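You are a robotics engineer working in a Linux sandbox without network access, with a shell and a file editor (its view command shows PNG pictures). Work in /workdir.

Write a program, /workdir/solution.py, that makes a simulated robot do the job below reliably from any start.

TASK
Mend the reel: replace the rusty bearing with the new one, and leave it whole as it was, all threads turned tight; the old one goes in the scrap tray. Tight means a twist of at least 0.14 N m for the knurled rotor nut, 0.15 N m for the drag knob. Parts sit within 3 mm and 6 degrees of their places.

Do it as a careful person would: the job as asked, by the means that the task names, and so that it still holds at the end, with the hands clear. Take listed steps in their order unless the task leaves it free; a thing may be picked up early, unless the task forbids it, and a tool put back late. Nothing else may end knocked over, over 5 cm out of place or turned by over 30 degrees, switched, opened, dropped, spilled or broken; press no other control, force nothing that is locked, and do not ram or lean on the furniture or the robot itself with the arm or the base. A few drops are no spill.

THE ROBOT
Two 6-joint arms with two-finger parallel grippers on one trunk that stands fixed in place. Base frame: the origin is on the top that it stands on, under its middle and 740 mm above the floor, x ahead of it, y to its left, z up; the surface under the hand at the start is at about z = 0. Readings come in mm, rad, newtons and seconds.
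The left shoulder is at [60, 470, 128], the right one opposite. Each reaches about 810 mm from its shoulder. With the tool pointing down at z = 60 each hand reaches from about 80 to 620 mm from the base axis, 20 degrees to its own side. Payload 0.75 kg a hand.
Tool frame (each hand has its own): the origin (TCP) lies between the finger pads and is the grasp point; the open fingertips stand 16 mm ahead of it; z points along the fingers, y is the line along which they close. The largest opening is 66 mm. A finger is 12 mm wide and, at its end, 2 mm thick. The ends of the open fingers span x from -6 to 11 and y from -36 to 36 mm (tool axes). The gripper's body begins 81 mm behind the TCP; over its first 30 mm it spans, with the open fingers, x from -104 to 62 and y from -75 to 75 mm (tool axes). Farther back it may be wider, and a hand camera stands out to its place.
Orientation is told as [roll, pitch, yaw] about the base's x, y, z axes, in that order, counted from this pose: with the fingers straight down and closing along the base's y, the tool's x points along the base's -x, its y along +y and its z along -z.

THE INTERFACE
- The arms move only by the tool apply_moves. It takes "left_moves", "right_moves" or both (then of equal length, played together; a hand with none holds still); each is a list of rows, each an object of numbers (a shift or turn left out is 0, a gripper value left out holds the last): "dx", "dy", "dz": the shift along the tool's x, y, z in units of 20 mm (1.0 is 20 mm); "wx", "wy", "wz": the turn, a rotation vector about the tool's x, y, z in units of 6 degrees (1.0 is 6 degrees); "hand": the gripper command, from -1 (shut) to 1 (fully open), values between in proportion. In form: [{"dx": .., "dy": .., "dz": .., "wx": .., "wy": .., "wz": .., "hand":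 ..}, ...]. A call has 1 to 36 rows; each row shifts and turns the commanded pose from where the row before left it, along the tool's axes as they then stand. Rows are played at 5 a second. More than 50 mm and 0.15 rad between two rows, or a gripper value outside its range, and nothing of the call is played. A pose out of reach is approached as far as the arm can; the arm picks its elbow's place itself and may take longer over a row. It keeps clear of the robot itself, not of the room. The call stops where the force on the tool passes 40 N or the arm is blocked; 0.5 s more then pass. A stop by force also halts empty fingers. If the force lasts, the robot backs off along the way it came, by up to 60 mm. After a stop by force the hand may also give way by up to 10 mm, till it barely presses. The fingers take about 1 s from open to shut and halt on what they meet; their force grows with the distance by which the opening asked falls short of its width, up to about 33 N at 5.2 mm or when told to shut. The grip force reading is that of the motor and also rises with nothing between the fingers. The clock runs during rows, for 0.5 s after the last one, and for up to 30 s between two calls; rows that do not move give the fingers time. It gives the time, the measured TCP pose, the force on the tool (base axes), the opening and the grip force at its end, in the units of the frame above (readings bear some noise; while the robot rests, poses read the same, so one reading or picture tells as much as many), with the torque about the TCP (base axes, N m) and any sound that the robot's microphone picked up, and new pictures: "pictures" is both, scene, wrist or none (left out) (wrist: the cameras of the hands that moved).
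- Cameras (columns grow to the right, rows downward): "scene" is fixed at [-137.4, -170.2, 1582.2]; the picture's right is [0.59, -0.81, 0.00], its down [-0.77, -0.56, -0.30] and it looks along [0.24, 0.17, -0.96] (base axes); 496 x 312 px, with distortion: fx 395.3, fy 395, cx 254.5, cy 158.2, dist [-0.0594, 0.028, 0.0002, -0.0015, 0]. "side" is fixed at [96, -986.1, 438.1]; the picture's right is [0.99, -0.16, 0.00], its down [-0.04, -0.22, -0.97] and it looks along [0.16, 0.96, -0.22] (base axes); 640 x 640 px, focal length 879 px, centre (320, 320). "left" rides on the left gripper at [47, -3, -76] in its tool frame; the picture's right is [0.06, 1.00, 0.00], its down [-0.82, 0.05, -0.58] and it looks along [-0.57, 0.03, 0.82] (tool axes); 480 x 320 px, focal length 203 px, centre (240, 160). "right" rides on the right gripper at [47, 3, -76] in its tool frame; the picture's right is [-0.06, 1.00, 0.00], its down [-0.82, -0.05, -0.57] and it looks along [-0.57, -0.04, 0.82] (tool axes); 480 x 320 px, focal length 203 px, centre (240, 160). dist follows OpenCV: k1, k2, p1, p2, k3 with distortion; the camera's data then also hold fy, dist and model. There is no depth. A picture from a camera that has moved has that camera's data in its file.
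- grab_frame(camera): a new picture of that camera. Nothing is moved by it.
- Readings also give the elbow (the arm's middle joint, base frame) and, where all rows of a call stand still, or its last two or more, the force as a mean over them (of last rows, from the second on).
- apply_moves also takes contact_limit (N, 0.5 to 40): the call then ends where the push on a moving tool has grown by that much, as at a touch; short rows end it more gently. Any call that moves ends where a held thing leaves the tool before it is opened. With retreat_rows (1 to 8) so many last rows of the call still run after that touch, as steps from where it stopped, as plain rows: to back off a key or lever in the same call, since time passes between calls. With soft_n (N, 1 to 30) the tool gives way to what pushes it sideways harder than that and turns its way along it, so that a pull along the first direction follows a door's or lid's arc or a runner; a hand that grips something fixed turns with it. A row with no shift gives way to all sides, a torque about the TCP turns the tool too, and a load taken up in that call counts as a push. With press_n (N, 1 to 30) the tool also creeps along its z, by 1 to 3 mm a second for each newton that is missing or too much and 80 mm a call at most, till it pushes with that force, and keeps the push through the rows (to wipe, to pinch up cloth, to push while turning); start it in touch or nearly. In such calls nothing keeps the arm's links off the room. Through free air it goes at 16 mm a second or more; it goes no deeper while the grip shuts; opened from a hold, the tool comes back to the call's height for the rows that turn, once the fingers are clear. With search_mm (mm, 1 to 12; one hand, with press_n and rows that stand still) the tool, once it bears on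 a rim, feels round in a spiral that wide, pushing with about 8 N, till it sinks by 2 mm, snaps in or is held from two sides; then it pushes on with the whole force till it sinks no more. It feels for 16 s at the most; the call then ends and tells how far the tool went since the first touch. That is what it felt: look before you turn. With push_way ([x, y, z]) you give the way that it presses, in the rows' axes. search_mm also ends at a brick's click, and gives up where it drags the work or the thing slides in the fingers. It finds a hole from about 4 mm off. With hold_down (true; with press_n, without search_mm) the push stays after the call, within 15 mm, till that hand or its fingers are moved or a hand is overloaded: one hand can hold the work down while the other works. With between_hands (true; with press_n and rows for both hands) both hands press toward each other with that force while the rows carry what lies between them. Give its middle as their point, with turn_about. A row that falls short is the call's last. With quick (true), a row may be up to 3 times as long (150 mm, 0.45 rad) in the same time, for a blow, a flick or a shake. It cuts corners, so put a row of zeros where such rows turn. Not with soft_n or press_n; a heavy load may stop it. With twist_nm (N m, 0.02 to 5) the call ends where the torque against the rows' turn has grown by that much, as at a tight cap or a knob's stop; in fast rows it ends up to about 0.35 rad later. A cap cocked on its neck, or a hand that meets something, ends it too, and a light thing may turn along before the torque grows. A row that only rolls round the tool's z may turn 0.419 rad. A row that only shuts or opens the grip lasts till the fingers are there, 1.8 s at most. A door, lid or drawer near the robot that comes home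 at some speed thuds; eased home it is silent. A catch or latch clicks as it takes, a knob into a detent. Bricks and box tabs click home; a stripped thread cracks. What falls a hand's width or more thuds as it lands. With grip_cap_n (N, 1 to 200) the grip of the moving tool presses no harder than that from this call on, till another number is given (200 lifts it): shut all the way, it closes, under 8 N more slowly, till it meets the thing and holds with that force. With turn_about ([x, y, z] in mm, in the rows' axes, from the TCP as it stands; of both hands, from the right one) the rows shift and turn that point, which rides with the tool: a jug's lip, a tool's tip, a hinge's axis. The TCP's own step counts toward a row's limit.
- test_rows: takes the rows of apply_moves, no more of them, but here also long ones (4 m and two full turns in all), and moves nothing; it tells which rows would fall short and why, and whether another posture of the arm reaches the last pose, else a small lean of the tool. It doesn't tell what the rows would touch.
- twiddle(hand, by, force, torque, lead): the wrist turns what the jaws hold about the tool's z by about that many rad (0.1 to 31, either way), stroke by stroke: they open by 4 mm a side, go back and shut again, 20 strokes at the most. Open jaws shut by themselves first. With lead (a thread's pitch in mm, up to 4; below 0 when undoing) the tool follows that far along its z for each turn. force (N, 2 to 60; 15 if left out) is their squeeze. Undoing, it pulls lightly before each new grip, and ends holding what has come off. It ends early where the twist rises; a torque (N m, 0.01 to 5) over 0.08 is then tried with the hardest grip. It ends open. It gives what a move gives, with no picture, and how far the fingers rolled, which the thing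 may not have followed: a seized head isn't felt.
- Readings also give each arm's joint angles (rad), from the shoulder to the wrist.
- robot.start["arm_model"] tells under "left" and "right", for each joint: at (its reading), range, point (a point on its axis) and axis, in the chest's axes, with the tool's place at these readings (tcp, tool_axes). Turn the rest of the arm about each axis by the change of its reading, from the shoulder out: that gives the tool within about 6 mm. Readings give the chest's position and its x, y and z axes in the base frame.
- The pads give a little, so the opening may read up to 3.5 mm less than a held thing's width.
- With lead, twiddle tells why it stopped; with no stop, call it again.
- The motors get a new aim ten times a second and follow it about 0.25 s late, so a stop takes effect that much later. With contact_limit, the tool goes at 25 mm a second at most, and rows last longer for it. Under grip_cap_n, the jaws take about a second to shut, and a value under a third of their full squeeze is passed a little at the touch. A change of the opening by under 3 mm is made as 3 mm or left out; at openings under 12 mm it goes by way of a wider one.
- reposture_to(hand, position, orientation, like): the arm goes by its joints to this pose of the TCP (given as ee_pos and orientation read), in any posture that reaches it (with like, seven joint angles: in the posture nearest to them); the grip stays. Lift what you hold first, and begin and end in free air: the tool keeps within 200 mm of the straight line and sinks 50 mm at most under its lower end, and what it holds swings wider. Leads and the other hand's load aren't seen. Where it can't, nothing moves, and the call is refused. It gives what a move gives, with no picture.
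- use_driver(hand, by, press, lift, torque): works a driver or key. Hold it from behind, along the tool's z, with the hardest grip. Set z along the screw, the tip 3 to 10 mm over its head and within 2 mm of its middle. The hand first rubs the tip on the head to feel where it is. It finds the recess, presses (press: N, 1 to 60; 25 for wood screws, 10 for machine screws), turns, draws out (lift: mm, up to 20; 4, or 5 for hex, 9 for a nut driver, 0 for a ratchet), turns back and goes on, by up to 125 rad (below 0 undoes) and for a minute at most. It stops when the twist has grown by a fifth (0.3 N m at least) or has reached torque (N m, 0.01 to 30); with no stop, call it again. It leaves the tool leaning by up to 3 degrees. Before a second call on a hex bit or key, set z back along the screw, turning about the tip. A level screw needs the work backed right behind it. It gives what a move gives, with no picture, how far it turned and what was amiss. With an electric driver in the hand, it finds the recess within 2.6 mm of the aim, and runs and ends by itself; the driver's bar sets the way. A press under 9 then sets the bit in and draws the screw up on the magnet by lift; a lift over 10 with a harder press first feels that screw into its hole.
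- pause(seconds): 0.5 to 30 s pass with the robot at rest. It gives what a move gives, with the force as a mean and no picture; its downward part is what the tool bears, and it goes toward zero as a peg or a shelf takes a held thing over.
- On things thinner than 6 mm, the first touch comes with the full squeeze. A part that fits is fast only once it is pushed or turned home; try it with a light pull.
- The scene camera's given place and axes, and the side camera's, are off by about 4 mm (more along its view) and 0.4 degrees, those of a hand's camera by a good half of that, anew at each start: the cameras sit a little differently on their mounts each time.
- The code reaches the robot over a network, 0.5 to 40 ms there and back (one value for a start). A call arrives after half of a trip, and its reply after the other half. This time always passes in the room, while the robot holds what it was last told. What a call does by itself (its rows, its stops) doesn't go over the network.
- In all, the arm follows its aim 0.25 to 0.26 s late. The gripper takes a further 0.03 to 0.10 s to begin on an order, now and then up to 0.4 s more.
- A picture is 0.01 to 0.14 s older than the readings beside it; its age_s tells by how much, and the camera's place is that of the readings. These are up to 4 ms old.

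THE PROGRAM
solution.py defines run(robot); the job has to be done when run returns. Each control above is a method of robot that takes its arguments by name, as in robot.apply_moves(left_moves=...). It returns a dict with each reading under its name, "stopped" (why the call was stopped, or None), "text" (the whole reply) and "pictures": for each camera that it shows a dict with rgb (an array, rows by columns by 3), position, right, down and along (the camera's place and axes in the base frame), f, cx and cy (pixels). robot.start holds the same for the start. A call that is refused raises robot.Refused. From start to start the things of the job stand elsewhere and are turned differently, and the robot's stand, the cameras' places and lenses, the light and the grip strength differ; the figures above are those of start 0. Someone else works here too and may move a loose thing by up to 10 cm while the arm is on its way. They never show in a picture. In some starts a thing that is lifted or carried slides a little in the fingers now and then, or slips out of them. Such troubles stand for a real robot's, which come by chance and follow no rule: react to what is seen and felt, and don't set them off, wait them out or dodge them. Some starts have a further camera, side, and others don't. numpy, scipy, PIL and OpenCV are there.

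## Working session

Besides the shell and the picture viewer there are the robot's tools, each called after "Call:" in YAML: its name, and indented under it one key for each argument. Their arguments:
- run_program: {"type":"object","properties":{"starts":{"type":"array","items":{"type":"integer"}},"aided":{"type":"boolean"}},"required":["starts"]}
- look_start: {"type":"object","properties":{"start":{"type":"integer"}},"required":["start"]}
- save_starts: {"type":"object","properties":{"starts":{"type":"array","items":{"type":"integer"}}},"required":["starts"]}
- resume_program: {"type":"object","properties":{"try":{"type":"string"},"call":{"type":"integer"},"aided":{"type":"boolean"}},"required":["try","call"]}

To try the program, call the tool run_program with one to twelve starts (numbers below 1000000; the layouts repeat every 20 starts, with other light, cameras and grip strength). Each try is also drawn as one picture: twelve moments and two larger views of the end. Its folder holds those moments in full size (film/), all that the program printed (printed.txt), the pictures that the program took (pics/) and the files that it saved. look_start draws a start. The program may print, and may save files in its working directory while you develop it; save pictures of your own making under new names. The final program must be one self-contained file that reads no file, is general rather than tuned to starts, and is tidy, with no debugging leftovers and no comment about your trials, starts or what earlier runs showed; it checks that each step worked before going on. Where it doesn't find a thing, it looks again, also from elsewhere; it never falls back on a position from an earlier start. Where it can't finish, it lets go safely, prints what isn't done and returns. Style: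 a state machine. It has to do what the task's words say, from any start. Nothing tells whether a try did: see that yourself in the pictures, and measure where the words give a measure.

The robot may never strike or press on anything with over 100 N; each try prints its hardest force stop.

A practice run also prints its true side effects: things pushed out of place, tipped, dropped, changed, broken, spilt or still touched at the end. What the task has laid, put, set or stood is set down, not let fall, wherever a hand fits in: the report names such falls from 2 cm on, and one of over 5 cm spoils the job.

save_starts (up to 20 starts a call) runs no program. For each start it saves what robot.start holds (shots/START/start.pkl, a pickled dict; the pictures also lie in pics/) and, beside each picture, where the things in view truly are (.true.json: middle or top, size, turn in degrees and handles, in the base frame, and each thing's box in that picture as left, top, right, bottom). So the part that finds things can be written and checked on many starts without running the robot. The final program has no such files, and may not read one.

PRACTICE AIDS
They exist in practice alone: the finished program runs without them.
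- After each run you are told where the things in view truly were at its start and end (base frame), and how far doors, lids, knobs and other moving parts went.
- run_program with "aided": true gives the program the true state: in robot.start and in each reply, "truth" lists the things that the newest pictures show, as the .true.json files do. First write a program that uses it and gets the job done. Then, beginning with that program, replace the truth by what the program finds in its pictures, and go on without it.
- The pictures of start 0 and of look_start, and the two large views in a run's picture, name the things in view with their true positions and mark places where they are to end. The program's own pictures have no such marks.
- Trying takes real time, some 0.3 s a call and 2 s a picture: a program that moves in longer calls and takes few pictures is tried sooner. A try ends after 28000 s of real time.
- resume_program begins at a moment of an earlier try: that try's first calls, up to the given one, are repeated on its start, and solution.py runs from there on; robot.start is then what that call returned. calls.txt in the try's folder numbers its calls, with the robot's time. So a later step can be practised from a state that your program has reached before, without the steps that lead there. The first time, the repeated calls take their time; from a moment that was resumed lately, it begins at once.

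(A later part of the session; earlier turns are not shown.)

```bash
cd /workdir; cat src/70_job.py
```

```text
# ---------------------------------------------------------------- the robot at the bench

class Worker:
    """The skills that the job's states are made of: moving, gripping and looking."""

    LEANS = vec(0, 15, -15, 25, -25, 33, -33, 40, -40) * DEG

    def __init__(self, robot):
        self.robot, self.bench = robot, Bench()
        self.arms = [Arm(robot, side, robot.start) for side in ("left", "right")]
        self.main = self.helper = None  # the arm nearer the reel, and the other
        self.arm = None                 # the one that is at work
        self.part = None                # the part being handled
        self.held = None                # its pose in the tool frame while it is held
        self.yaw = 0.0                  # the hand's yaw for work on the shaft
        self.tried = []                 # the grasps that have come to nothing since the last good one

    # -------------------------------------------------- moving

    def travel(self, goal, arm=None, margin=14.0):
        arm = arm or self.arm
        points = hand_points(arm.width)
        if self.held and arm is self.arm:
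            points = np.vstack([points, self.held.apply(self.part.corners())])
        arm.glide(*route(arm, goal, points, self.bench.solids(), margin))
        if apart(arm.station, goal) > 25:
            raise Trouble(f"the {arm.side} arm did not get through")

    def rest(self, arm, swing=0.0):
        shoulder = arm.linkage.shoulder[:2]
        yaw = -np.sign(shoulder[1]) * swing
        self.travel(vec(*shoulder + 250 * toward(yaw), 330, yaw, 0), arm, margin=30)

    def use(self, arm):
        """Makes this arm the working one."""
        if arm is not self.arm:
            self.rest(self.arm)
            self.arm = arm
        if not arm.calibrated:
            self.calibrate()

    def on_axis(self, z, yaw):
        return vec(*self.bench.reel.p[:2], z, yaw, 0)

    def at_shaft(self, point, within=10):
        return norm((point[:3] - self.bench.reel.p)[:2]) < within and point[2] > 80

    def rise(self):
        """Draws the hand straight up, out of whatever it is among."""
        here = self.arm.station
        z = SHAFT_TOP + 32 if self.at_shaft(here) else 90
        self.arm.glide(self.arm.within_reach(at_height(here, max(z, min(here[2] + 10, 300)))), step=10)

    # -------------------------------------------------- gripping

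    def close(self, force=200):
        self.arm.grip(0, force)
        if not self.part.fits(self.arm.width):
            raise Trouble(f"the fingers did not close on the {self.part.name}")

    def release(self):
        self.held = None
        self.arm.grip(opening(self.part))

    def reach_down(self, grasp):
        """Lowers the open fingers round the part from just over it."""
        arm = self.arm
        arm.settle(at_height(grasp, arm.station[2]), 0.8)
        if arm.creep(grasp, step=5, lag=4.5):
            raise Trouble(f"the fingers do not get round the {self.part.name}")
        arm.settle(grasp, 0.7)

    def just_over(self, grasp):
        return at_height(grasp, self.part.top(self.part.pose) + 25)

    def take_thread(self, yaw, force):
        """Rolls the open hand to this yaw and takes the threaded part anew."""
        arm, part = self.arm, self.part
        if arm.width < opening(part) - 4:
            self.release()
        arm.roll(yaw - arm.station[3])
        arm.settle(self.on_axis(part.pose.p[2] + part.grip, yaw), 1.0)
        self.close(force)

    def turn_thread(self, angle, **options):
        """Turns the held part, anticlockwise from above; tells whether the twist ended that."""
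        arm, part = self.arm, self.part
        before = arm.station[3]
        ended = arm.roll(angle, **options)
        over = part.over + PITCH * (arm.station[3] - before) / (2 * np.pi)
        part.pose = self.bench.home(part, np.clip(over, 0, part.thread))
        return ended

    def foot(self):
        """Where the held part's foot is."""
        return self.arm.tool.apply(self.held.p)

    def tilt_in_hand(self):
        """The lean at which the held part hangs upright."""
        return np.pi if self.part.by_faces else station_of(self.held.inverse(), 0)[4]

    def best_lean(self):
        return 0.0 if self.part.by_faces else np.clip(self.tilt_in_hand(), self.LEANS.min(), self.LEANS.max())

    def yaw_for_reel(self):
        """The hand's yaw at which the held part is turned as it belongs on the reel."""
        hanging = tool_pose(np.zeros(3), self.yaw, self.best_lean()) @ self.held
        way = self.main.bearing(self.bench.reel.p)
        return way + wrap(self.yaw + self.part.keyed * (heading(self.bench.reel) - heading(hanging)) - way)

    def station_for(self, point, yaw):
        """The station that holds the part as upright as may be, standing on this point."""
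        lean = self.best_lean()
        hanging = tool_pose(np.zeros(3), yaw, lean) @ self.held
        lowest = (self.part.corners() @ hanging.R[2]).min()
        return np.r_[point - hanging.p - lowest * UP, yaw, lean]

    def reaches_tray(self, arm, lean=0.0):
        return self.bench.grasps(arm, self.bench.old, self.bench.tray_floor(), lean)[1].max() > 6

    def taker(self):
        """The arm that is to bring the part to its place."""
        return self.helper if self.part is self.bench.old and not self.reaches_tray(self.main) else self.main

    def plan_grasp(self):
        """The arm, station and clearance for picking the part up: along its axis and by its taker, if may be."""
        part, taker, options = self.part, self.taker(), []
        for (pose, by_faces), arm, lean in itertools.product(part.holds(), self.arms, self.LEANS):
            part.by_faces = by_faces
            stations, gaps = self.bench.grasps(arm, part, pose, lean)
            askew = np.arccos(np.clip(-station_poses(stations)[1][:, :, 2] @ pose.R[:, 2], -1, 1))
            turn = abs(stations[:, 3] - (self.yaw if arm is self.main else arm.bearing(pose.p)))
            merits = (np.interp(gaps, (-1000, 9, 14), (-1000, 9, 10)) - 2 * askew - 0.3 * turn - by_faces * (3 + abs(lean))
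                      - 3 * ((arm is not taker) | (askew > 6 * DEG)) - 0.3 * (arm is not taker)
                      - 2 * sum(norm((stations - tried) * [1, 1, 1, 30, 60]) < 20 for tried in self.tried))
            best = merits.argmax()
            options.append((merits[best], arm, stations[best], gaps[best], pose, by_faces))
        _, arm, station, gap, part.pose, part.by_faces = max(options, key=lambda option: option[0])
        return arm, station, gap

    def bring_fingertips(self, points, yaws, width):
        """Brings a hand over the first of these points; gives the stations that take its fingertips through them all."""
        part, options = self.part, []
        points = np.vstack([vec(*points[0, :2], part.solid(part.pose).top + 12), points, points[-1] + 30 * UP])
        for arm, yaw in itertools.product(self.arms, yaws):
            turn = wrap(yaw - arm.bearing(part.pose.p))
            tip = tool_pose(np.zeros(3), yaw).apply(FINGERTIP)
            stations = np.array([(*point - tip, arm.bearing(part.pose.p) + turn, 0) for point in points])
            gap = clearance(arm, stations, hand_points(width), self.bench.solids(without=part)).min()
            options.append((min(gap, 14) - abs(turn) - 2 * (arm is not self.arm), gap, arm, stations))
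        _, gap, arm, stations = max(options, key=lambda option: option[0])
        if gap < 1:
            return None
        self.use(arm)
        arm.grip(width, 6)
        self.travel(stations[0])
        arm.settle(stations[0], 1.2)
        return stations[1:-1]

    def set_down(self, spot, yaw, place):
        """Stands the held part on a spot, lets go, and sees whether it stands there."""
        arm, part, bench = self.arm, self.part, self.bench
        planned = self.station_for(spot.p, yaw)
        self.travel(raised(planned, 45))
        self.check_hold()
        station = self.station_for(spot.p, yaw)
        if abs(station[4] - planned[4]) > 7 * DEG:
            raise Trouble(f"the {part.name} has swung in the fingers")
        arm.glide(raised(station, 14), step=10)
        if not arm.creep(raised(station, -14), lag=3.5) or arm.station[2] > station[2] + 9:
            raise Trouble(f"the {part.name} finds no clear ground")
        pose = arm.tool @ self.held
        stands = pose.R[2, 2] > 0.8
        self.release()
        bench.put(part, place, upright(*pose.p[:2], spot.p[2], heading(pose)))
        arm.glide(raised(arm.station, 25), step=8)
        arm.glide(raised(station, Bench.HOVER))
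        pose = stands and self.sight(self.look(), part.pose, part.doubt(part.pose, 2))
        bench.put(part, place if pose else "lost", pose)

    # -------------------------------------------------- looking

    def scan(self, *names):
        """Finds things from afar. The arms swing so that they hide nothing for good, and their cameras help out."""
        found, brightest = dict.fromkeys(names), 0
        for swing in vec(0, 70, 35, 85) * DEG:
            for arm in self.arms:
                self.rest(arm, swing)
            picture = self.robot.grab_frame(camera="scene")["pictures"]["scene"]
            brightest = np.maximum(brightest, picture["rgb"])
            scene = View({**picture, "rgb": brightest})
            if swing:
                found = {name: found[name] or PATTERNS[name].spot(scene) for name in names}
                if all(found.values()):
                    return found, scene
        for arm in self.arms:
            view = arm.look()
            found = {name: found[name] or PATTERNS[name].spot(view) for name in names}
        return found, scene

    def calibrate(self):
        """Looks at the reel from several sides to learn where the working hand and its camera truly are."""
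        arm, axis = self.arm, self.bench.reel.p[:2]
        if arm is self.main:
            views = ((30, 310, 0), (0, 280, 130), (0, 280, -130), (150, 170, 0), (0, 260, -50), (0, 250, 60))
        else:
            views = ((130, 290, 0), (150, 220, 40), (180, 140, -30), (180, 140, 25))
        arm.grip(66)
        seen = 0
        for back, z, turn in views:
            for yaw in arm.bearing(axis) + vec(0, 20, -20, 40, -40) * DEG:
                station = arm.within_reach(vec(*axis - back * toward(yaw), z, yaw + turn * DEG, 0))
                if clearance(arm, station[None], hand_points(66), self.bench.solids())[0] > (20 if seen else 35):
                    self.travel(station, margin=14 if seen else 35)
                    seen += self.align(arm.look())
                    break
        if seen < 2:
            raise Trouble(f"the {arm.side} camera does not make out the reel")
        arm.calibrated = True

    def align(self, view):
        """Corrects the arm's calibration by the reel; tells whether that is made out in the view."""
        arm, reel, outline = self.arm, self.bench.reel, self.bench.reel_outline
        if view.sees(view.project(reel.apply(outline(reel.local(view.pose.p)).points))).sum() < 70:
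            return False
        effort = (400, 3) if arm.calibrated else (4000, 8)
        found = fit(view, outline, reel, arm.calibration.doubt(arm.read, reel), *effort)
        if found.support > 0.5:
            arm.calibration.learn(arm.read, view, found, reel)
            view.pose = arm.calibration.camera(arm.read)
        return found.support > 0.5

    def look(self):
        view = self.arm.look()
        if self.held:
            self.part.pose = self.arm.tool @ self.held
        self.align(view)
        return view

    def look_at(self, point, heights, eyes):
        """A picture of the point, from a place that is then added to the eyes; None if no new one is to be had."""
        options = []
        for arm in self.arms:
            for station, eye in zip(*self.bench.vantages(arm, point, heights)):
                if all(norm(eye - other) > 45 for other in eyes):
                    cost = norm(eye - point) + 10 * abs(station[3] - arm.bearing(point)) + 150 * (arm is not self.arm)
                    options.append((cost, arm, station, eye))
        if not options:
            return None
        _, arm, station, eye = min(options, key=lambda option: option[0])
        eyes.append(eye)
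        self.use(arm)
        arm.grip(66)
        self.travel(station)
        return self.look()

    def look_down_shaft(self):
        self.use(self.main)
        arm, z = self.arm, max(SHAFT_TOP, self.part.pose.p[2] + self.part.height) + 30
        self.release()
        if self.at_shaft(arm.station):
            arm.glide(self.on_axis(z, arm.station[3]), step=12)
        else:
            self.travel(self.on_axis(z, self.yaw))
        arm.settle(self.on_axis(z, arm.station[3]), 1.5)
        return self.look()

    def sight(self, view, guess, cov, share=0.62):
        """The pose of the part, which stands still near the guess, or None."""
        found = fit(view, self.part.outline, guess, cov + self.arm.calibration.doubt(self.arm.read, guess))
        return found.pose if self.part.shows(found, share) else None

    def sight_on_shaft(self, view, guess, shift=0.4, turn=3 * DEG, share=0.62):
        self.bench.mask_shaft(view, self.part.top(guess) + 12)
        return self.sight(view, guess, spread(shift, shift, 3, DEG, DEG, self.part.keyed * turn + 1e-3), share)

    def check_hold(self):
        """Measures how the part lies in the fingers; it can slide between them and swing about their tips."""
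        part, view, tool = self.part, self.look(), self.arm.tool
        if not part.fits(self.arm.width):
            raise Trouble(f"the {part.name} has left the fingers")
        guess = tool @ self.held
        ways = np.kron(np.eye(2), tool.R)
        ways[:3, 4] = np.cross(tool.R[:, 1], guess.p - tool.apply(16 * UP))
        fits = []
        for slide, swing, samples in ((2, 3 * DEG, 1500), (5, 12 * DEG, 6000)):
            cov = ways @ spread(slide, 0.4, slide, 0.5 * DEG, swing, part.keyed * 2 * DEG + 1e-3) @ ways.T
            fits.append(fit(view, part.outline, guess, cov, samples))
            if part.shows(fits[-1], 0.85):
                break
        found = max(fits, key=lambda found: found.merit)
        if not part.shows(found, 0.55):
            raise Trouble(f"the {part.name} is not made out in the fingers")
        self.held, part.pose = tool.inverse() @ found.pose, found.pose


# ---------------------------------------------------------------- the job

class Job(Worker):
    """A state machine: each state is a method that does one step, checks it and returns the next state."""

    STROKE = 300 * DEG
    TWIST = 0.28        # N m, read at the wrist: what counts as tight, with a margin for the wrist's friction
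    PINCH = 5           # the bail can swing in so light a grip
    PATIENCE = 18       # so often a part may be gone for
    ROUNDS = 16         # so many places a search may look at
    MISHAPS = 25        # so many steps may go wrong
< truncated lines 310-374 >
... grasp_station(part, part.pose, self.yaw + part.keyed * wrap(heading(part.pose) - heading(bench.reel)))
        self.arm.glide(self.just_over(grasp), step=10)
        self.reach_down(grasp)
        if part.thread and part.over < part.thread + 4:
            return self.unscrew if bench.old.place == "shaft" else self.screw_on
        self.close()
        return self.lift_off

    def unscrew(self):
        """Undoes the whole length of the thread, stroke by stroke."""
        part = self.part
        first = self.arm.bearing(self.bench.reel.p) - self.STROKE / 2
        turns = max(part.thread - part.over, 0) / PITCH + 0.5
        part.home = False
        for _ in range(int(np.ceil(turns * 2 * np.pi / self.STROKE))):
            self.take_thread(first, 25 if part.over else 200)
            self.turn_thread(self.STROKE)
        self.close()
        return self.lift_off

    def lift_off(self):
        """Draws the part up off the shaft."""
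        arm, part, bench = self.arm, self.part, self.bench
        self.held, part.home = arm.tool.inverse() @ part.pose, False
        top = raised(arm.station, max(SHAFT_TOP + 16 - self.foot()[2], 10))
        top[:2] += (bench.reel.p - self.foot())[:2]
        if part.thread and arm.creep(at_height(top, arm.station[2] + 10), step=2.5, lag=3.5):
            raise Trouble(f"the thread still holds the {part.name}")
        bench.put(part, "hand")
        if arm.creep(top, step=8, lag=7):
            raise Trouble(f"the {part.name} sticks on the shaft")
        arm.glide(np.r_[top[:3], self.yaw, 0])
        self.check_hold()
        return self.deliver

    # -------------------------------------------------- carrying

    def deliver(self):
        """Decides where the held part goes."""
        bench, part, tilt = self.bench, self.part, self.tilt_in_hand()
        if part is bench.old and tilt == self.best_lean() and self.reaches_tray(self.arm, tilt):
            return self.scrap
        if part is bench.next_part() and self.arm is self.main and abs(tilt) < 5 * DEG:
            return self.slide_on
        return self.put_down

    def put_down(self):
        """Stands the part on a free spot from which the arm that needs it next can take it."""
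        arm, part, bench, taker = self.arm, self.part, self.bench, self.taker()
        lean = self.best_lean() * (abs(self.best_lean()) > 5 * DEG)
        stands = abs(self.tilt_in_hand() - lean) < 15 * DEG
        side = np.sign(arm.linkage.shoulder[1])

        def takers(spot):
            """A part that will not stand is laid across the arm, which can then lean both ways along it."""
            if stands:
                return [(arm, lean, [self.yaw_for_reel()] if part.keyed and arm is taker else None),
                        (taker, 0, [self.yaw] if part.keyed else None)]
            across = arm.bearing(spot) + vec(90, -90) * DEG
            return [(arm, lean, across + 90 * DEG * part.by_faces)] + [(arm, each, across[:1]) for each in self.LEANS[-2:]]

        def cost(spots):
            if arm is not taker and stands:
                return np.maximum(*(norm(spots - each.linkage.shoulder) for each in self.arms))
            if part in (bench.old, bench.new):
                return norm(spots - part.pose.p)
            return norm(spots - bench.reel.p) + 3 * np.maximum(80 - side * spots[:, 1], 0)

        spot = bench.free_spot(part, takers, cost, (22, 14, 7) if stands else (75, 50, 22, 14, 7))
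        yaw = bench.best_grasp(arm, part, spot, *takers(spot.p)[0][1:])[3]
        bench.shunned.append(patch(spot.p, 10))
        self.set_down(spot, yaw, "table")
        bench.shunned.pop()
        return self.choose

    def scrap(self):
        """Stands the rusty bearing in the tray."""
        arm, bench = self.arm, self.bench
        station = bench.best_grasp(arm, self.part, bench.tray_floor(), self.best_lean())
        self.travel(arm.within_reach(at_height(station, 150)))
        view = self.look()
        cov = spread(8, 8, 1, 0.3 * DEG, 0.3 * DEG, 5 * DEG) + arm.calibration.doubt(arm.read, bench.tray)
        found = fit(view, tray_outline, bench.tray, cov, 3000)
        tray = found.pose if found.support > 0.65 else self.scan("tray")[0]["tray"]
        if not tray:
            raise Trouble("the tray is not found")
        moved, bench.tray = norm(tray.p - bench.tray.p) > 12, tray
        if moved:
            return self.deliver
        self.set_down(bench.tray_floor(), station[3], "tray")
        return self.choose

    def pick_up(self):
        """Takes the part from the table, looking again on the way down."""
        part, bench = self.part, self.bench
        if part.toppled:
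            return self.right_up
        arm, grasp, gap = self.plan_grasp()
        if gap < 1:
            return self.drag_out
        self.tried.append(grasp)
        self.use(arm)
        self.release()
        self.travel(raised(grasp, Bench.HOVER))
        for shift in (5, 2):
            pose = self.sight(self.look(), part.pose, part.doubt(part.pose, shift))
            if not pose:
                return self.lose()
            grasp = grasp_station(part, pose, grasp[3] + wrap(heading(pose) - heading(part.pose)), grasp[4])
            part.pose = pose
            arm.glide(self.just_over(grasp), step=12)
        self.reach_down(grasp)
        self.close()
        self.held = arm.tool.inverse() @ part.pose
        if not part.by_faces:
            self.held = squared(self.held)
        bench.put(part, "hand")
        arm.glide(raised(grasp, 40), step=10)
        self.check_hold()
        part.blanks, self.tried = (), []
        return self.deliver

    def right_up(self):
        """Rolls the toppled rotor back onto its foot, and looks for it anew."""
        part = self.part
        way, by_bail = part.righting()
        turns = vec(90, 75, 105, -90, -75, -105) if by_bail else np.arange(0, 360, 15)
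        stations = self.bring_fingertips(way, heading(part.pose) + turns * DEG, 26 * by_bail)
        if stations is None:
            return self.drag_out
        self.bench.put(part, "lost")
        if not self.arm.creep(stations[0], step=6, lag=5):
            self.arm.grip(0, self.PINCH)
            self.arm.glide(*stations[1:], step=5, trust=0)
            self.arm.grip(26 * by_bail)
        self.rise()
        return self.choose

    def drag_out(self):
        """No hand gets round the part: the fingertips press on it and draw it into the open."""
        part, bench = self.part, self.bench
        if part is bench.old and bench.in_tray(part.pose.p):
            bench.put(part, "tray")
            return self.choose
        stations = self.bring_fingertips(bench.way_out(part), np.arange(0, 360, 15) * DEG, 12)
        if stations is None or not self.arm.creep(raised(stations[0], -part.top(part.pose) / 2), lag=3):
            self.lose()
            raise Trouble(f"no hand gets at the {part.name}")
        bench.put(part, "lost")
        self.arm.glide(*(at_height(station, self.arm.station[2] - 3) for station in stations), step=6, trust=0)
        self.rise()
        return self.choose

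    # -------------------------------------------------- putting a part onto the shaft

    def slide_on(self):
        """Lowers the part over the shaft till it rests on its seat or on its thread, feeling round if it catches."""
        arm, part, bench = self.arm, self.part, self.bench
        self.travel(self.station_for(bench.reel.p + UP * (SHAFT_TOP + 16), self.yaw_for_reel()))
        self.check_hold()
        rest, rise = part.seat + part.thread, -6
        for radius, angle in [(0, 0), *itertools.product((1.3, 2.6), vec(0, 180, 60, 240, 120, 300) * DEG)]:
            if abs(self.tilt_in_hand()) > 9 * DEG:
                break
            goal = self.station_for(bench.reel.p + vec(*radius * toward(angle), part.seat - 10), self.yaw_for_reel())
            arm.settle(at_height(goal, arm.station[2] + rise), 0.5)
            arm.creep(goal)
            if self.foot()[2] > rest + 2:
                self.check_hold()
            if self.foot()[2] < rest + 3.5:
                bench.put(part, "shaft", bench.home(part, part.thread))
                return self.screw_on if part.thread else self.let_go
            rise = 5
        raise Trouble(f"the {part.name} does not go onto the shaft")

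    def screw_on(self):
        """Runs the part down its thread, with a grip so light that it slips at the seat."""
        arm, part = self.arm, self.part
        first = arm.bearing(self.bench.reel.p) + self.STROKE / 2
        for _ in range(int(part.thread / PITCH * 2)):
            if not self.held:
                self.take_thread(first, 15)
            if part.over > part.thread - 1.3 * PITCH or not part.over:
                arm.glide(self.on_axis(arm.station[2] - 2, arm.station[3]), trust=0)
            step = 0.4 if part.over > 2 * PITCH else 0.17
            ended = self.turn_thread(first - self.STROKE - arm.station[3], twist_nm=0.13, step=step)
            self.release()
            if ended:
                return self.tighten
        raise Trouble(f"the {part.name} does not draw tight")

    def tighten(self):
        """Turns on by degrees with a firm grip till the twist is reached; a part that jams early comes off again."""
        arm, part = self.arm, self.part
        self.take_thread(self.yaw, 28)
        twists = [0.0]
        for _ in range(40):
            self.turn_thread(-DEG)
            twists.append(arm.value("ft_torque")[2])
            if np.mean(twists[-2:]) > self.TWIST or twists[-1] > 1.4 * self.TWIST:
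                jammed, part.pose = part.over > 2 * PITCH, self.bench.home(part)
                return self.unscrew if jammed else self.let_go
        self.release()
        part.handled += 1
        return self.screw_on if part.handled <= self.PATIENCE else self.withdraw

    def let_go(self):
        """Opens the fingers, rises and sees whether the part is at its place."""
        part, bench = self.part, self.bench
        pose = self.sight_on_shaft(self.look_down_shaft(), part.pose)
        if not pose:
            bench.put(part, "lost")
        elif pose.p[2] > part.seat + 5 or abs(wrap(heading(pose) - heading(part.pose))) > 4.5 * DEG:
            part.pose = upright(*part.pose.p[:2], pose.p[2], heading(pose))
        else:
            part.home = True
        return self.choose

    # -------------------------------------------------- finding a part that has slipped or been moved

    def lose(self):
        """Gives up the place at which the part was thought to be."""
        self.part.blanks += (self.part.middle(self.part.pose),)
        self.bench.put(self.part, "lost")
        return self.choose

    def miss(self):
        """Looks for the part on the shaft, if it was last there, and else begins a search of the table."""
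        part, bench = self.part, self.bench
        last = part.pose
        if self.at_shaft(last.p, 140):
            seated = part.pose = upright(*bench.reel.p[:2], part.seat + part.thread, heading(last))
            view = self.look_down_shaft()
            pose = self.sight_on_shaft(view, seated, turn=15 * DEG, share=0.72)
            if pose:
                pose = upright(*seated.p, heading(pose))
            elif part.seat < SLEEVE_TOP:
                pose = self.sight_on_shaft(view, Pose(vec(*seated.p[:2], SLEEVE_TOP), seated.R), 2, 15 * DEG, 0.72)
            if pose:
                bench.put(part, "shaft", pose)
                return self.choose
        part.pose = last
        self.chart = Chart(part, [solid for solid in bench.solids() if solid.top > 10])
        self.note_suspects(self.look())
        return self.search

    def note_suspects(self, view):
        part, bench, chart = self.part, self.bench, self.chart
        bench.mask(view)
        fits = [bench.fit_lying(part, view, point, 0.2 * part.width) for point in chart.spots(view)]
        signs = sorted((part.evidence(view, found) * chart.worth(found.pose.p), *part.middle(found.pose))
                       for found in fits)
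        chart.suspects = [vec(*point) for strength, *point in signs[-2:] if strength > 2.5]

    def search(self):
        """Looks at the place where the part is now likeliest to be."""
        chart = self.chart
        if chart.suspects:
            return self.inspect
        if chart.rounds >= self.ROUNDS:
            return self.withdraw
        if chart.rounds >= 2 and not chart.compared:
            _, scene = self.scan()
            self.bench.mask(scene)
            chart.compare(self.scene, scene)
        view = self.look_at(chart.next_point(), (170, 240), chart.eyes)
        chart.rounds += 1 if view else 0.25
        if view:
            self.note_suspects(view)
        return self.search

    def inspect(self):
        """Looks from close by at what may be the part, and from a further side if that leaves a doubt."""
        part, bench = self.part, self.bench
        point, eyes, total = self.chart.suspects.pop(), [], 0
        for needed in (8, 11):
            view = self.look_at(point, (90, 130, 180, 240), eyes)
            if not view:
                break
            bench.mask(view)
            found = bench.fit_lying(part, view, point, 5)
            evidence = part.evidence(view, found)
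            total += evidence
            if evidence < 3:
                break
            if total > needed:
                bench.put(part, "table", found.pose)
                self.chart = None
                return self.choose
        part.blanks += (point,)
        return self.search

    # -------------------------------------------------- after a step that went wrong, and at the end

    def recover(self):
        """Gets the hand clear and sees what has become of the part."""
        arm, part, bench = self.arm, self.part, self.bench
        if part and part.place == "hand":
            arm.grip(0)
            part.pose = arm.tool @ self.held
            clear = raised(arm.station, max(SHAFT_TOP + 16 - part.pose.p[2], 5))
            if not part.fits(arm.width):
                bench.put(part, "lost")
            elif self.at_shaft(part.pose.p) and arm.creep(clear, step=5, lag=7):
                bench.put(part, "shaft", bench.home(part, self.foot()[2] - part.seat))
            else:
                self.rise()
                return self.put_down
        if part:
            self.release()
        self.rise()
        return self.choose

    def withdraw(self):
        """Sets down what is still held, and draws the hand back."""
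        if self.part and self.part.place == "hand" and self.part.fits(self.arm.width):
            try:
                self.put_down()
            except Trouble:
                self.arm.creep(at_height(self.arm.station, 16), step=5)
                self.bench.put(self.part, "lost")
        if self.arm:
            self.held = None
            self.arm.grip(66)
            self.rise()
            self.rest(self.arm)


def run(robot):
    Job(robot).run()
```

```bash
cd /workdir; sed -n 305,378p src/70_job.py
```

```text
    TWIST = 0.28        # N m, read at the wrist: what counts as tight, with a margin for the wrist's friction
    PINCH = 5           # the bail can swing in so light a grip
    PATIENCE = 18       # so often a part may be gone for
    ROUNDS = 16         # so many places a search may look at
    MISHAPS = 25        # so many steps may go wrong

    def __init__(self, robot):
        super().__init__(robot)
        self.scene = None   # the table from above, as it was at first
        self.chart = None   # the search that is under way
        self.mishaps = 0

    def run(self):
        state = self.survey
        while state and self.mishaps < self.MISHAPS + 4:
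            try:
                state = state()
            except (Trouble, self.robot.Refused) as trouble:
                print(f"{state.__name__}: {trouble}")
                self.mishaps += 1
                state = self.recover if self.arm and self.mishaps < self.MISHAPS else self.withdraw
        undone = self.bench.undone()
        print("Not done: " + "; ".join(undone) if undone else "The reel is mended and the rusty bearing is in the tray.")

    def survey(self):
        """Finds the things of the job, and chooses the arm that works on the reel."""
        bench = self.bench
        found, scene = self.scan(*PATTERNS)
        for name in ("reel", "tray"):
            if not found[name]:
                raise Trouble(f"the {name} is not found")
        bench.tray, bench.leaflet = found["tray"], found["leaflet"]
        bench.place_reel(found["reel"])
        bench.place_reel(fit(scene, bench.reel_outline, bench.reel, spread(6, 6, 0.01, 1e-4, 1e-4, 4 * DEG), 500, 4).pose)
        bench.put(bench.new, "table" if found["new bearing"] else "lost", found["new bearing"] or bench.reel)
        bench.mask(scene)
        self.scene = scene
        self.main, self.helper = sorted(self.arms, key=lambda arm: norm(arm.linkage.shoulder - bench.reel.p))
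        way = self.main.bearing(bench.reel.p)
        self.yaw = way + wrap(2 * (heading(bench.reel) - way)) / 2
        self.arm = self.helper
        self.use(self.main)
        return self.choose

    def choose(self):
        """Picks the next part to handle."""
        bench = self.bench
        lost = [part for part in bench.parts if part.place == "lost"]
        if lost:
            self.part, state = lost[0], self.search if self.chart else self.miss
        elif bench.old.place == "shaft" or bench.stack and not bench.stack[-1].home:
            self.part, state = bench.stack[-1], self.reach_round
        elif bench.old.place != "tray":
            self.part, state = bench.old, self.pick_up
        elif bench.next_part():
            self.part, state = bench.next_part(), self.pick_up
        else:
            return self.withdraw
        self.part.handled += 1
        return state if self.part.handled <= self.PATIENCE else self.withdraw

    # -------------------------------------------------- taking a part off the shaft

    def reach_round(self):
        """Brings the open fingers down round the topmost part on the shaft."""
        part, bench = self.part, self.bench
        if not self.sight_on_shaft(self.look_down_shaft(), part.pose) and not part.home:
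            bench.put(part, "lost")
            return self.choose
        grasp = grasp_station(part, part.pose, self.yaw + part.keyed * wrap(heading(part.pose) - heading(bench.reel)))
        self.arm.glide(self.just_over(grasp), step=10)
        self.reach_down(grasp)
        if part.thread and part.over < part.thread + 4:
            return self.unscrew if bench.old.place == "shaft" else self.screw_on
```

```bash
cd /workdir; cat src/00_head.py src/50_things.py
```

```text
"""Replaces the rusty bearing of a spinning reel and puts the reel together again.

Lengths are in mm, angles in rad, forces in N. Poses are in the base frame.
"""
import itertools
from dataclasses import dataclass, field

import cv2
import numpy as np
from scipy.spatial.transform import Rotation

DEG = np.pi / 180
UP = np.array([0.0, 0.0, 1.0])
TOOL_DOWN = np.diag([-1.0, 1.0, -1.0])


class Trouble(Exception):
    """A step did not work."""


# ---------------------------------------------------------------- geometry

def vec(*values):
    return np.array(values, float)


def norm(v):
    return np.linalg.norm(v, axis=-1)


def rot(v):
    return cv2.Rodrigues(np.asarray(v, float))[0]


def rotvec(matrix):
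    return Rotation.from_matrix(matrix).as_rotvec()


def skew(v):
    return np.cross(np.eye(3), v)


def wrap(angle):
    return (angle + np.pi) % (2 * np.pi) - np.pi


def toward(yaw):
    return vec(np.cos(yaw), np.sin(yaw))


def spread(*sigmas):
    return np.diag(np.square(sigmas))


@dataclass
class Pose:
    p: np.ndarray
    R: np.ndarray = field(default_factory=lambda: np.eye(3))

    def __matmul__(self, other):
        return Pose(self.p + self.R @ other.p, self.R @ other.R)

    def inverse(self):
        return Pose(-self.p @ self.R, self.R.T)

    def apply(self, points):
        return points @ self.R.T + self.p

    def local(self, points):
        return (points - self.p) @ self.R

    def moved(self, twist):
        """Shifted by twist[:3] and turned about its own origin by twist[3:], in outer axes."""
        return Pose(self.p + twist[:3], rot(twist[3:]) @ self.R)

    def minus(self, other):
        return np.r_[self.p - other.p, rotvec(self.R @ other.R.T)]


def upright(x, y, z=0.0, yaw=0.0):
    return Pose(vec(x, y, z), rot(UP * yaw))


def tool_pose(position, yaw, lean=0.0):
    """Fingers down; a lean above 0 tips the hand's body away from where its camera looks."""
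    return Pose(np.array(position, float), rot(UP * yaw) @ rot([0, -lean, 0]) @ TOOL_DOWN)


# ---------------------------------------------------------------- the things of the job

@dataclass
class Solid:
    """A rounded box that stands on the table; its two x faces may slope inward."""
    pose: Pose
    x: tuple = (0, 0)
    y: tuple = (0, 0)
    radius: float = 0.0
    top: float = 0.0
    slopes: tuple = (0, 0)

    def distance(self, points):
        x, y, z = np.moveaxis(self.pose.local(points), -1, 0)
        level = np.clip(z, 0, self.top)
        dx = np.maximum(self.x[0] + self.slopes[0] * level - x, x - self.x[1] + self.slopes[1] * level)
        dy = np.maximum(self.y[0] - y, y - self.y[1])
        flat = np.hypot(np.maximum(dx, 0), np.maximum(dy, 0)) + np.minimum(np.maximum(dx, dy), 0) - self.radius
        over = z - self.top
        return np.hypot(np.maximum(flat, 0), np.maximum(over, 0)) + np.minimum(np.maximum(flat, over), 0)

    def corners(self):
        rim = ring(self.radius, 0, 12).points
        corners = [(x, y, z) for z in (0, self.top) for x in self.x + vec(z, -z) * self.slopes for y in self.y]
        return self.pose.apply(np.vstack([rim + corner for corner in corners]))


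@dataclass(eq=False)
class Part:
    """A round part that rides on the reel's shaft. Its heights count from its foot."""
    name: str
    seat: float             # the height of its foot when it is home
    height: float
    width: float            # where the fingers take it
    grip: float             # the TCP's height then
    rings: tuple            # radius and height of each round edge
    body: tuple             # radius, bottom and top of each cylinder that it is made of
    tilts: tuple            # at which it may come to rest, in degrees; none over 90 if both its ends are alike
    leans: tuple = (25,)    # further tilts, at which something has to prop it up
    thread: float = 0.0     # the length of its thread
    clarity: float = 0.85   # the share of its outline that shows in a picture, as a rule
    blue: tuple = (0, 99)   # the limits of blue over red where it is bluest
    pose: Pose = None
    place: str = "shaft"    # or "hand", "table", "tray", "lost"
    home: bool = True       # on its seat, and tight if it has a thread
    handled: int = 0        # how often it has been gone for
    blanks: tuple = ()      # points at which it has been looked for in vain
    by_faces: bool = False  # whether it lies on its side and is taken by its two ends
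    keyed = False           # whether its turn about the shaft matters
    toppled = False         # whether it lies so that it cannot be taken

    @property
    def over(self):
        """How far it stands over its seat."""
        return round(self.pose.p[2] - self.seat, 3)

    @property
    def span(self):
        """Its size between the fingers."""
        return self.height if self.by_faces else self.width

    def top(self, pose):
        """The height of what the fingers have to pass."""
        return pose.apply(self.corners())[:, 2].max()

    def fits(self, width):
        """Whether fingers that have shut to this width can be holding it."""
        return self.span - 7 < width < self.span + 2

    def shows(self, found, share):
        """Whether a fit has found this share of what shows of it as a rule."""
        return found.support > share * self.clarity and found.count > 22

    def evidence(self, view, found):
        """How strongly a fit's edges and colours speak for it: about 12 from close by, 3 for a mere likeness."""
        on, around = view.colours(found.pose.apply(Part.corners(self)))
        if min(len(on), len(around)) < 20 or not self.blue[0] < np.percentile(on[:, 2] / on[:, 0], 80) < self.blue[1]:
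            return 0.0
        ratios = np.log(on[:, None] / around)
        contrast = np.median(np.percentile(norm(ratios - ratios.mean(2, keepdims=True) / 2), 5, axis=1))
        in_view = view.sees(view.project(found.pose.apply(self.outline(found.pose.local(view.pose.p)).points))).mean()
        return (found.count * max(found.support / self.clarity - 0.55, 0) * np.clip(2.5 * in_view - 0.75, 0, 1)
                * np.clip(1.4 * contrast - 0.07, 0.2 * (self.width > 50), 0.35))

    def middle(self, pose):
        return pose.apply(UP * self.height / 2)

    def outline(self, eye):
        """Its round edges and its flanks; an edge within a face is lost where the eye only grazes that."""
        edges = [ring(radius, z, 48 if radius > 10 else 16) for radius, z in self.rings
                 if abs(eye[2] - z) > 0.3 * norm(eye) or not any(r > radius and abs(h - z) < 1 for r, h in self.rings)]
        away = norm(eye[:2])
        for radius, bottom, top in self.body:
            if radius > 10 and away > 0.6 * abs(eye[2] - top) + radius:
                for side in (-1, 1):
                    foot = rot(side * np.arccos(radius / away) * UP) @ vec(*eye[:2], 0) * radius / away
                    edges.append(edge(foot + UP * (bottom + 1), foot + UP * (top - 1), int((top - bottom) / 1.6)))
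        outline = sum(edges[1:], edges[0])
        return outline[~hidden(eye, outline.points, self.cylinders())]

    def cylinders(self, foot=(0, 0, 0)):
        return [(foot[0], foot[1], radius - 0.3, foot[2] + bottom + 0.3, foot[2] + top - 0.3)
                for radius, bottom, top in self.body]

    def corners(self):
        return np.vstack([ring(radius, z, 12).points for radius, *ends in self.body for z in ends])

    def solid(self, pose):
        middle, corners = self.middle(pose), pose.apply(self.corners())
        return Solid(upright(*middle[:2]), radius=norm((corners - middle)[:, :2]).max(), top=self.top(pose))

    def resting(self, axes, point):
        """Its pose with these axes when it rests on the ground at this point."""
        foot = point - axes[:, 2] * self.height / 2
        return Pose(vec(*foot[:2], point[2] - (self.corners() @ axes[2]).min()), axes)

    def holds(self):
        """The ways to take it, as its pose and whether by its faces; on its side, either of two like ends may be its top."""
        if abs(self.pose.R[2, 2]) > 0.2:
            return [(self.pose, False)]
        swapped = Pose(self.pose.apply(UP * self.height), rot(np.pi * UP) @ self.pose.R)
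        return [(self.pose, False), (self.pose, True)] + [(swapped, False)] * (max(self.tilts) == 90)

    def doubt(self, pose, shift, turn=4 * DEG):
        """The covariance of a resting pose whose place and turn are known so well."""
        if tipped(pose):
            return spread(shift, shift, 2, 4 * DEG, 4 * DEG, turn)
        return spread(shift, shift, 1, 0.5 * DEG, 0.5 * DEG, self.keyed * turn + 1e-3)

    def rests(self, propped):
        """The ways in which it may come to rest: its heading, its tilt and its turn about its own axis, in degrees."""
        tilts = self.tilts + self.leans * propped
        return [(way, tilt, 0) for tilt in tilts for way in range(0, 360, 30 if tilt % 180 else 360)]

    def fit_resting(self, view, point, shift, propped):
        """The best fit among all the ways in which it may rest near this point of the ground."""
        fits = []
        for way, tilt, turn in self.rests(propped):
            guess = self.resting(Rotation.from_euler("ZYZ", vec(way, tilt, turn) * DEG).as_matrix(), point)
            cov = self.doubt(guess, shift, 12 * DEG)
            fits.append(fit(view, self.outline, guess, cov, 300 if tilt % 180 and not self.keyed else 900, 2))
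            fits[-1].merit -= 4 * (tilt in self.leans)
        return max(fits, key=lambda found: found.merit)


class Rotor(Part):
    """A cup with two arms along its x and the bail between them, toward its -y."""

    keyed = True
    BAIL = vec(47.6, 56.6, 52.5)    # its two half axes and its height

    @property
    def toppled(self):
        return self.pose.R[2, 2] < 0.8

    def rests(self, propped):
        """It stands, or leans on its bail, or lies with its bail up."""
        lies = ((0, 0), (60, 60), (60, 90), (60, 120), (90, -90), (118, -90))
        return [(way, *lie) for lie in lies for way in range(0, 360, 30)]

    def righting(self):
        """The way for fingertips that bring it back onto its foot, and whether they hold the bail on that way.

        With its bail up it is lifted by that, and trails its rim as it comes down; else its top is pushed back.
        """
        pose, ahead = self.pose, vec(*toward(heading(self.pose)), 0)
        bow = pose.apply(self.BAIL * [0, -1, 1])
        if bow[2] > 45:
            way = [(0, bow[2]), (-25, 108), (-30, 108), (-75, 90), (-100, 72)]
            return np.array([bow * [1, 1, 0] + on * ahead + (z - 9) * UP for on, z in way]), True
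        spot = pose.apply(vec(*18 * pose.R[2, :2] / norm(pose.R[2, :2]), self.rings[0][1]))
        return np.array([spot + on * ahead + z * UP for on, z in ((18, 0), (4, 0), (-12, -1), (-28, -6))]), False

    def bail(self):
        wire = ring(1, 0, 64)[36:61]
        return Outline(wire.points * self.BAIL + UP * self.BAIL, wire.ways * self.BAIL / self.BAIL[1], wire.kinds)

    def outline(self, eye):
        edges = []
        for side, y in itertools.product((-1, 1), (-8.3, 8.3)):
            edges.append(edge((side * 35, y, 58), (side * 42, y, 58), 4))
            for x, in_front in ((34, side * eye[0] < 34), (42, side * eye[0] > 42)):
                if in_front != ((eye[1] - y) * y > 0):
                    edges.append(edge((side * x, y, 26), (side * x, y, 56), 10))
        wire = self.bail()
        across = np.cross(wire.ways, eye - wire.points)
        for side in (-1.1, 1.1):
            edges.append(Outline(wire.points + side * across / norm(across)[:, None], wire.ways, wire.kinds))
        extra = sum(edges[1:], edges[0])
        return super().outline(eye) + extra[~hidden(eye, extra.points, self.cylinders())]

    def top(self, pose):
        return super().top(pose) if tipped(pose) else pose.p[2] + self.rings[0][1]

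    def corners(self):
        arms = list(itertools.product((-50, 50), (-8, 8), (46, 59))) + list(itertools.product((-42, 42), (-8, 8), (20,)))
        return np.vstack([super().corners(), self.bail().points[::3], arms])

    def solid(self, pose):
        if tipped(pose):
            return super().solid(pose)
        return Solid(upright(*pose.p[:2], 0, heading(pose)), (0, 0), (-10, 0), 48, pose.p[2] + self.height)


def tipped(pose):
    """Whether a part's axis is far from plumb."""
    return norm(pose.R[:2, 2]) > 0.12


def heading(pose):
    """The way that a thing points, seen from above: that of its x, or of its axis if it is tipped."""
    x, y, _ = pose.R[:, 2 if tipped(pose) else 0]
    return np.arctan2(y, x)


def squared(held):
    """A part's pose in the tool frame once the fingers have shut on it and centred it between them."""
    axis = held.R[:, 2]
    return Pose(held.p * [1, 0, 1], rot(np.cross(axis, axis * [1, 0, 1])) @ held.R)


def reel_parts():
    """The parts on the shaft from the bottom up, and the new bearing."""
    races = tuple(itertools.product((6.25, 8.36, 11.9), (0, 16)))
    bearing = (95, 16, 27.5, 23.5, ((13.9, 0.2), (13.7, 15.6), *races), ((13.9, 0, 16),), (0, 90))
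    stack = [
        Part("rusty bearing", *bearing, blue=(0, 0.97)),
        Rotor("rotor", 90, 60, 56, 28, ((23.5, 29.5), (6.17, 29.5), (27.6, 24.3), (27.4, 0.5), (20, 0)),
              ((25, 20, 29), (27.4, 0, 24)), (0,), clarity=0.7),
        Part("rotor nut", 119, 36, 27, 39, ((10.85, 0.4), (6.16, 0), (13.1, 20.4), (13.1, 36), (6.16, 35.9)),
             ((11, 0, 20), (13.4, 20, 36)), (0, 90, 180), (62, 118), thread=6),
        Part("spool", 126, 46, 57.5, 44, ((28.65, 0.6), (15, 0), (28.85, 45.5), (3.43, 46)), ((28.8, 0, 45),),
             (0, 90, 180), (22, 155)),
        Part("drag pack", 172, 12, 31.5, 19.5, ((15.75, 0.8), (3.45, 0), (15.45, 12), (3.45, 12)), ((15.8, 0, 12),),
             (0, 90)),
        Part("drag knob", 184, 28, 39, 18, ((19.55, 0.6), (3.45, 0), (18.4, 12.8)), ((19.3, 0, 13), (5, 13, 28)),
             (0, 90, 128, 180), thread=6, clarity=0.73)]
    return stack, Part("new bearing", *bearing, blue=(0.73, 99), place="table", home=False)


PLATE_X, PLATE_Y, PLATE_TOP = (-39.1, 129.6), (-64.3, 64.3), 6.7
CORK = vec(99.8, 0, 148)
SLEEVE_TOP, SHAFT_TOP = 158.0, 194.0
TRAY_FLOOR = 4.0
PITCH = 1.0


def rectangle(x, y):
    return [(x[0], y[0]), (x[1], y[0]), (x[1], y[1]), (x[0], y[1])]


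def stand_outline(eye):
    """The green plate with its screws and the rod's cork end, about the foot of the reel's axis."""
    outline = ring(13.8, CORK[2], 32, CORK[:2])
    corners = rectangle(PLATE_X, PLATE_Y)
    facing = (eye[1] < PLATE_Y[0], eye[0] > PLATE_X[1], eye[1] > PLATE_Y[1], eye[0] < PLATE_X[0])
    for a, b, near in zip(corners, corners[1:] + corners[:1], facing):
        z = 2.2 if near else PLATE_TOP
        outline = outline + edge((*a, z), (*b, z), 30, "green")
    for screw in rectangle((-26.6, 117.1), (-51.9, 51.9)):
        outline = outline + ring(6.95, 7.9, 10, screw)
    return outline


def stand_solids(reel):
    """Plate, gear housing, sleeve, shaft, rod and crank."""
    return [Solid(reel, PLATE_X, PLATE_Y, 0, 10), Solid(reel, radius=30, top=95),
            Solid(reel, radius=6, top=SLEEVE_TOP), Solid(reel, radius=3, top=SHAFT_TOP),
            Solid(reel, (0, 100), (0, 0), 8, 80), Solid(reel, (100, 100), (0, 0), 16, CORK[2]),
            Solid(reel, (-60, 0), (35, 55), 6, 60), Solid(reel, (-62, -62), (60, 80), 14, 60)]


def robot_solids():
    """The trunk's foot, its joint and its pole, which leans back; and each arm's plate and the box behind it."""
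    solids = [Solid(upright(0, 0), radius=55, top=60), Solid(upright(0, 0), radius=40, top=110),
              Solid(upright(27, 0), radius=28, top=600, slopes=(-0.36, 0.36))]
    for y in (-470, 470):
        solids += [Solid(upright(60, y), radius=105, top=30), Solid(upright(60, y), (-190, -60), (-35, 35), 38, 92)]
    return solids


def tray_outline(eye):
    corners = rectangle((-60, 60), (-50, 50))
    facing = (eye[1] < -50, eye[0] > 60, eye[1] > 50, eye[0] < -60)
    edges = []
    for a, b, near in zip(corners, corners[1:] + corners[:1], facing):
        z = 1 if near else 29
        edges.append(edge((*a, z), (*b, z), 24, "red")[3:-3])
    return sum(edges[1:], edges[0])


def tray_solids(tray):
    return [Solid(tray, (a[0], b[0]), (a[1], b[1]), 3, 30)
            for a, b in itertools.combinations(sorted(rectangle((-58, 58), (-48, 48))), 2) if a[0] == b[0] or a[1] == b[1]]
```

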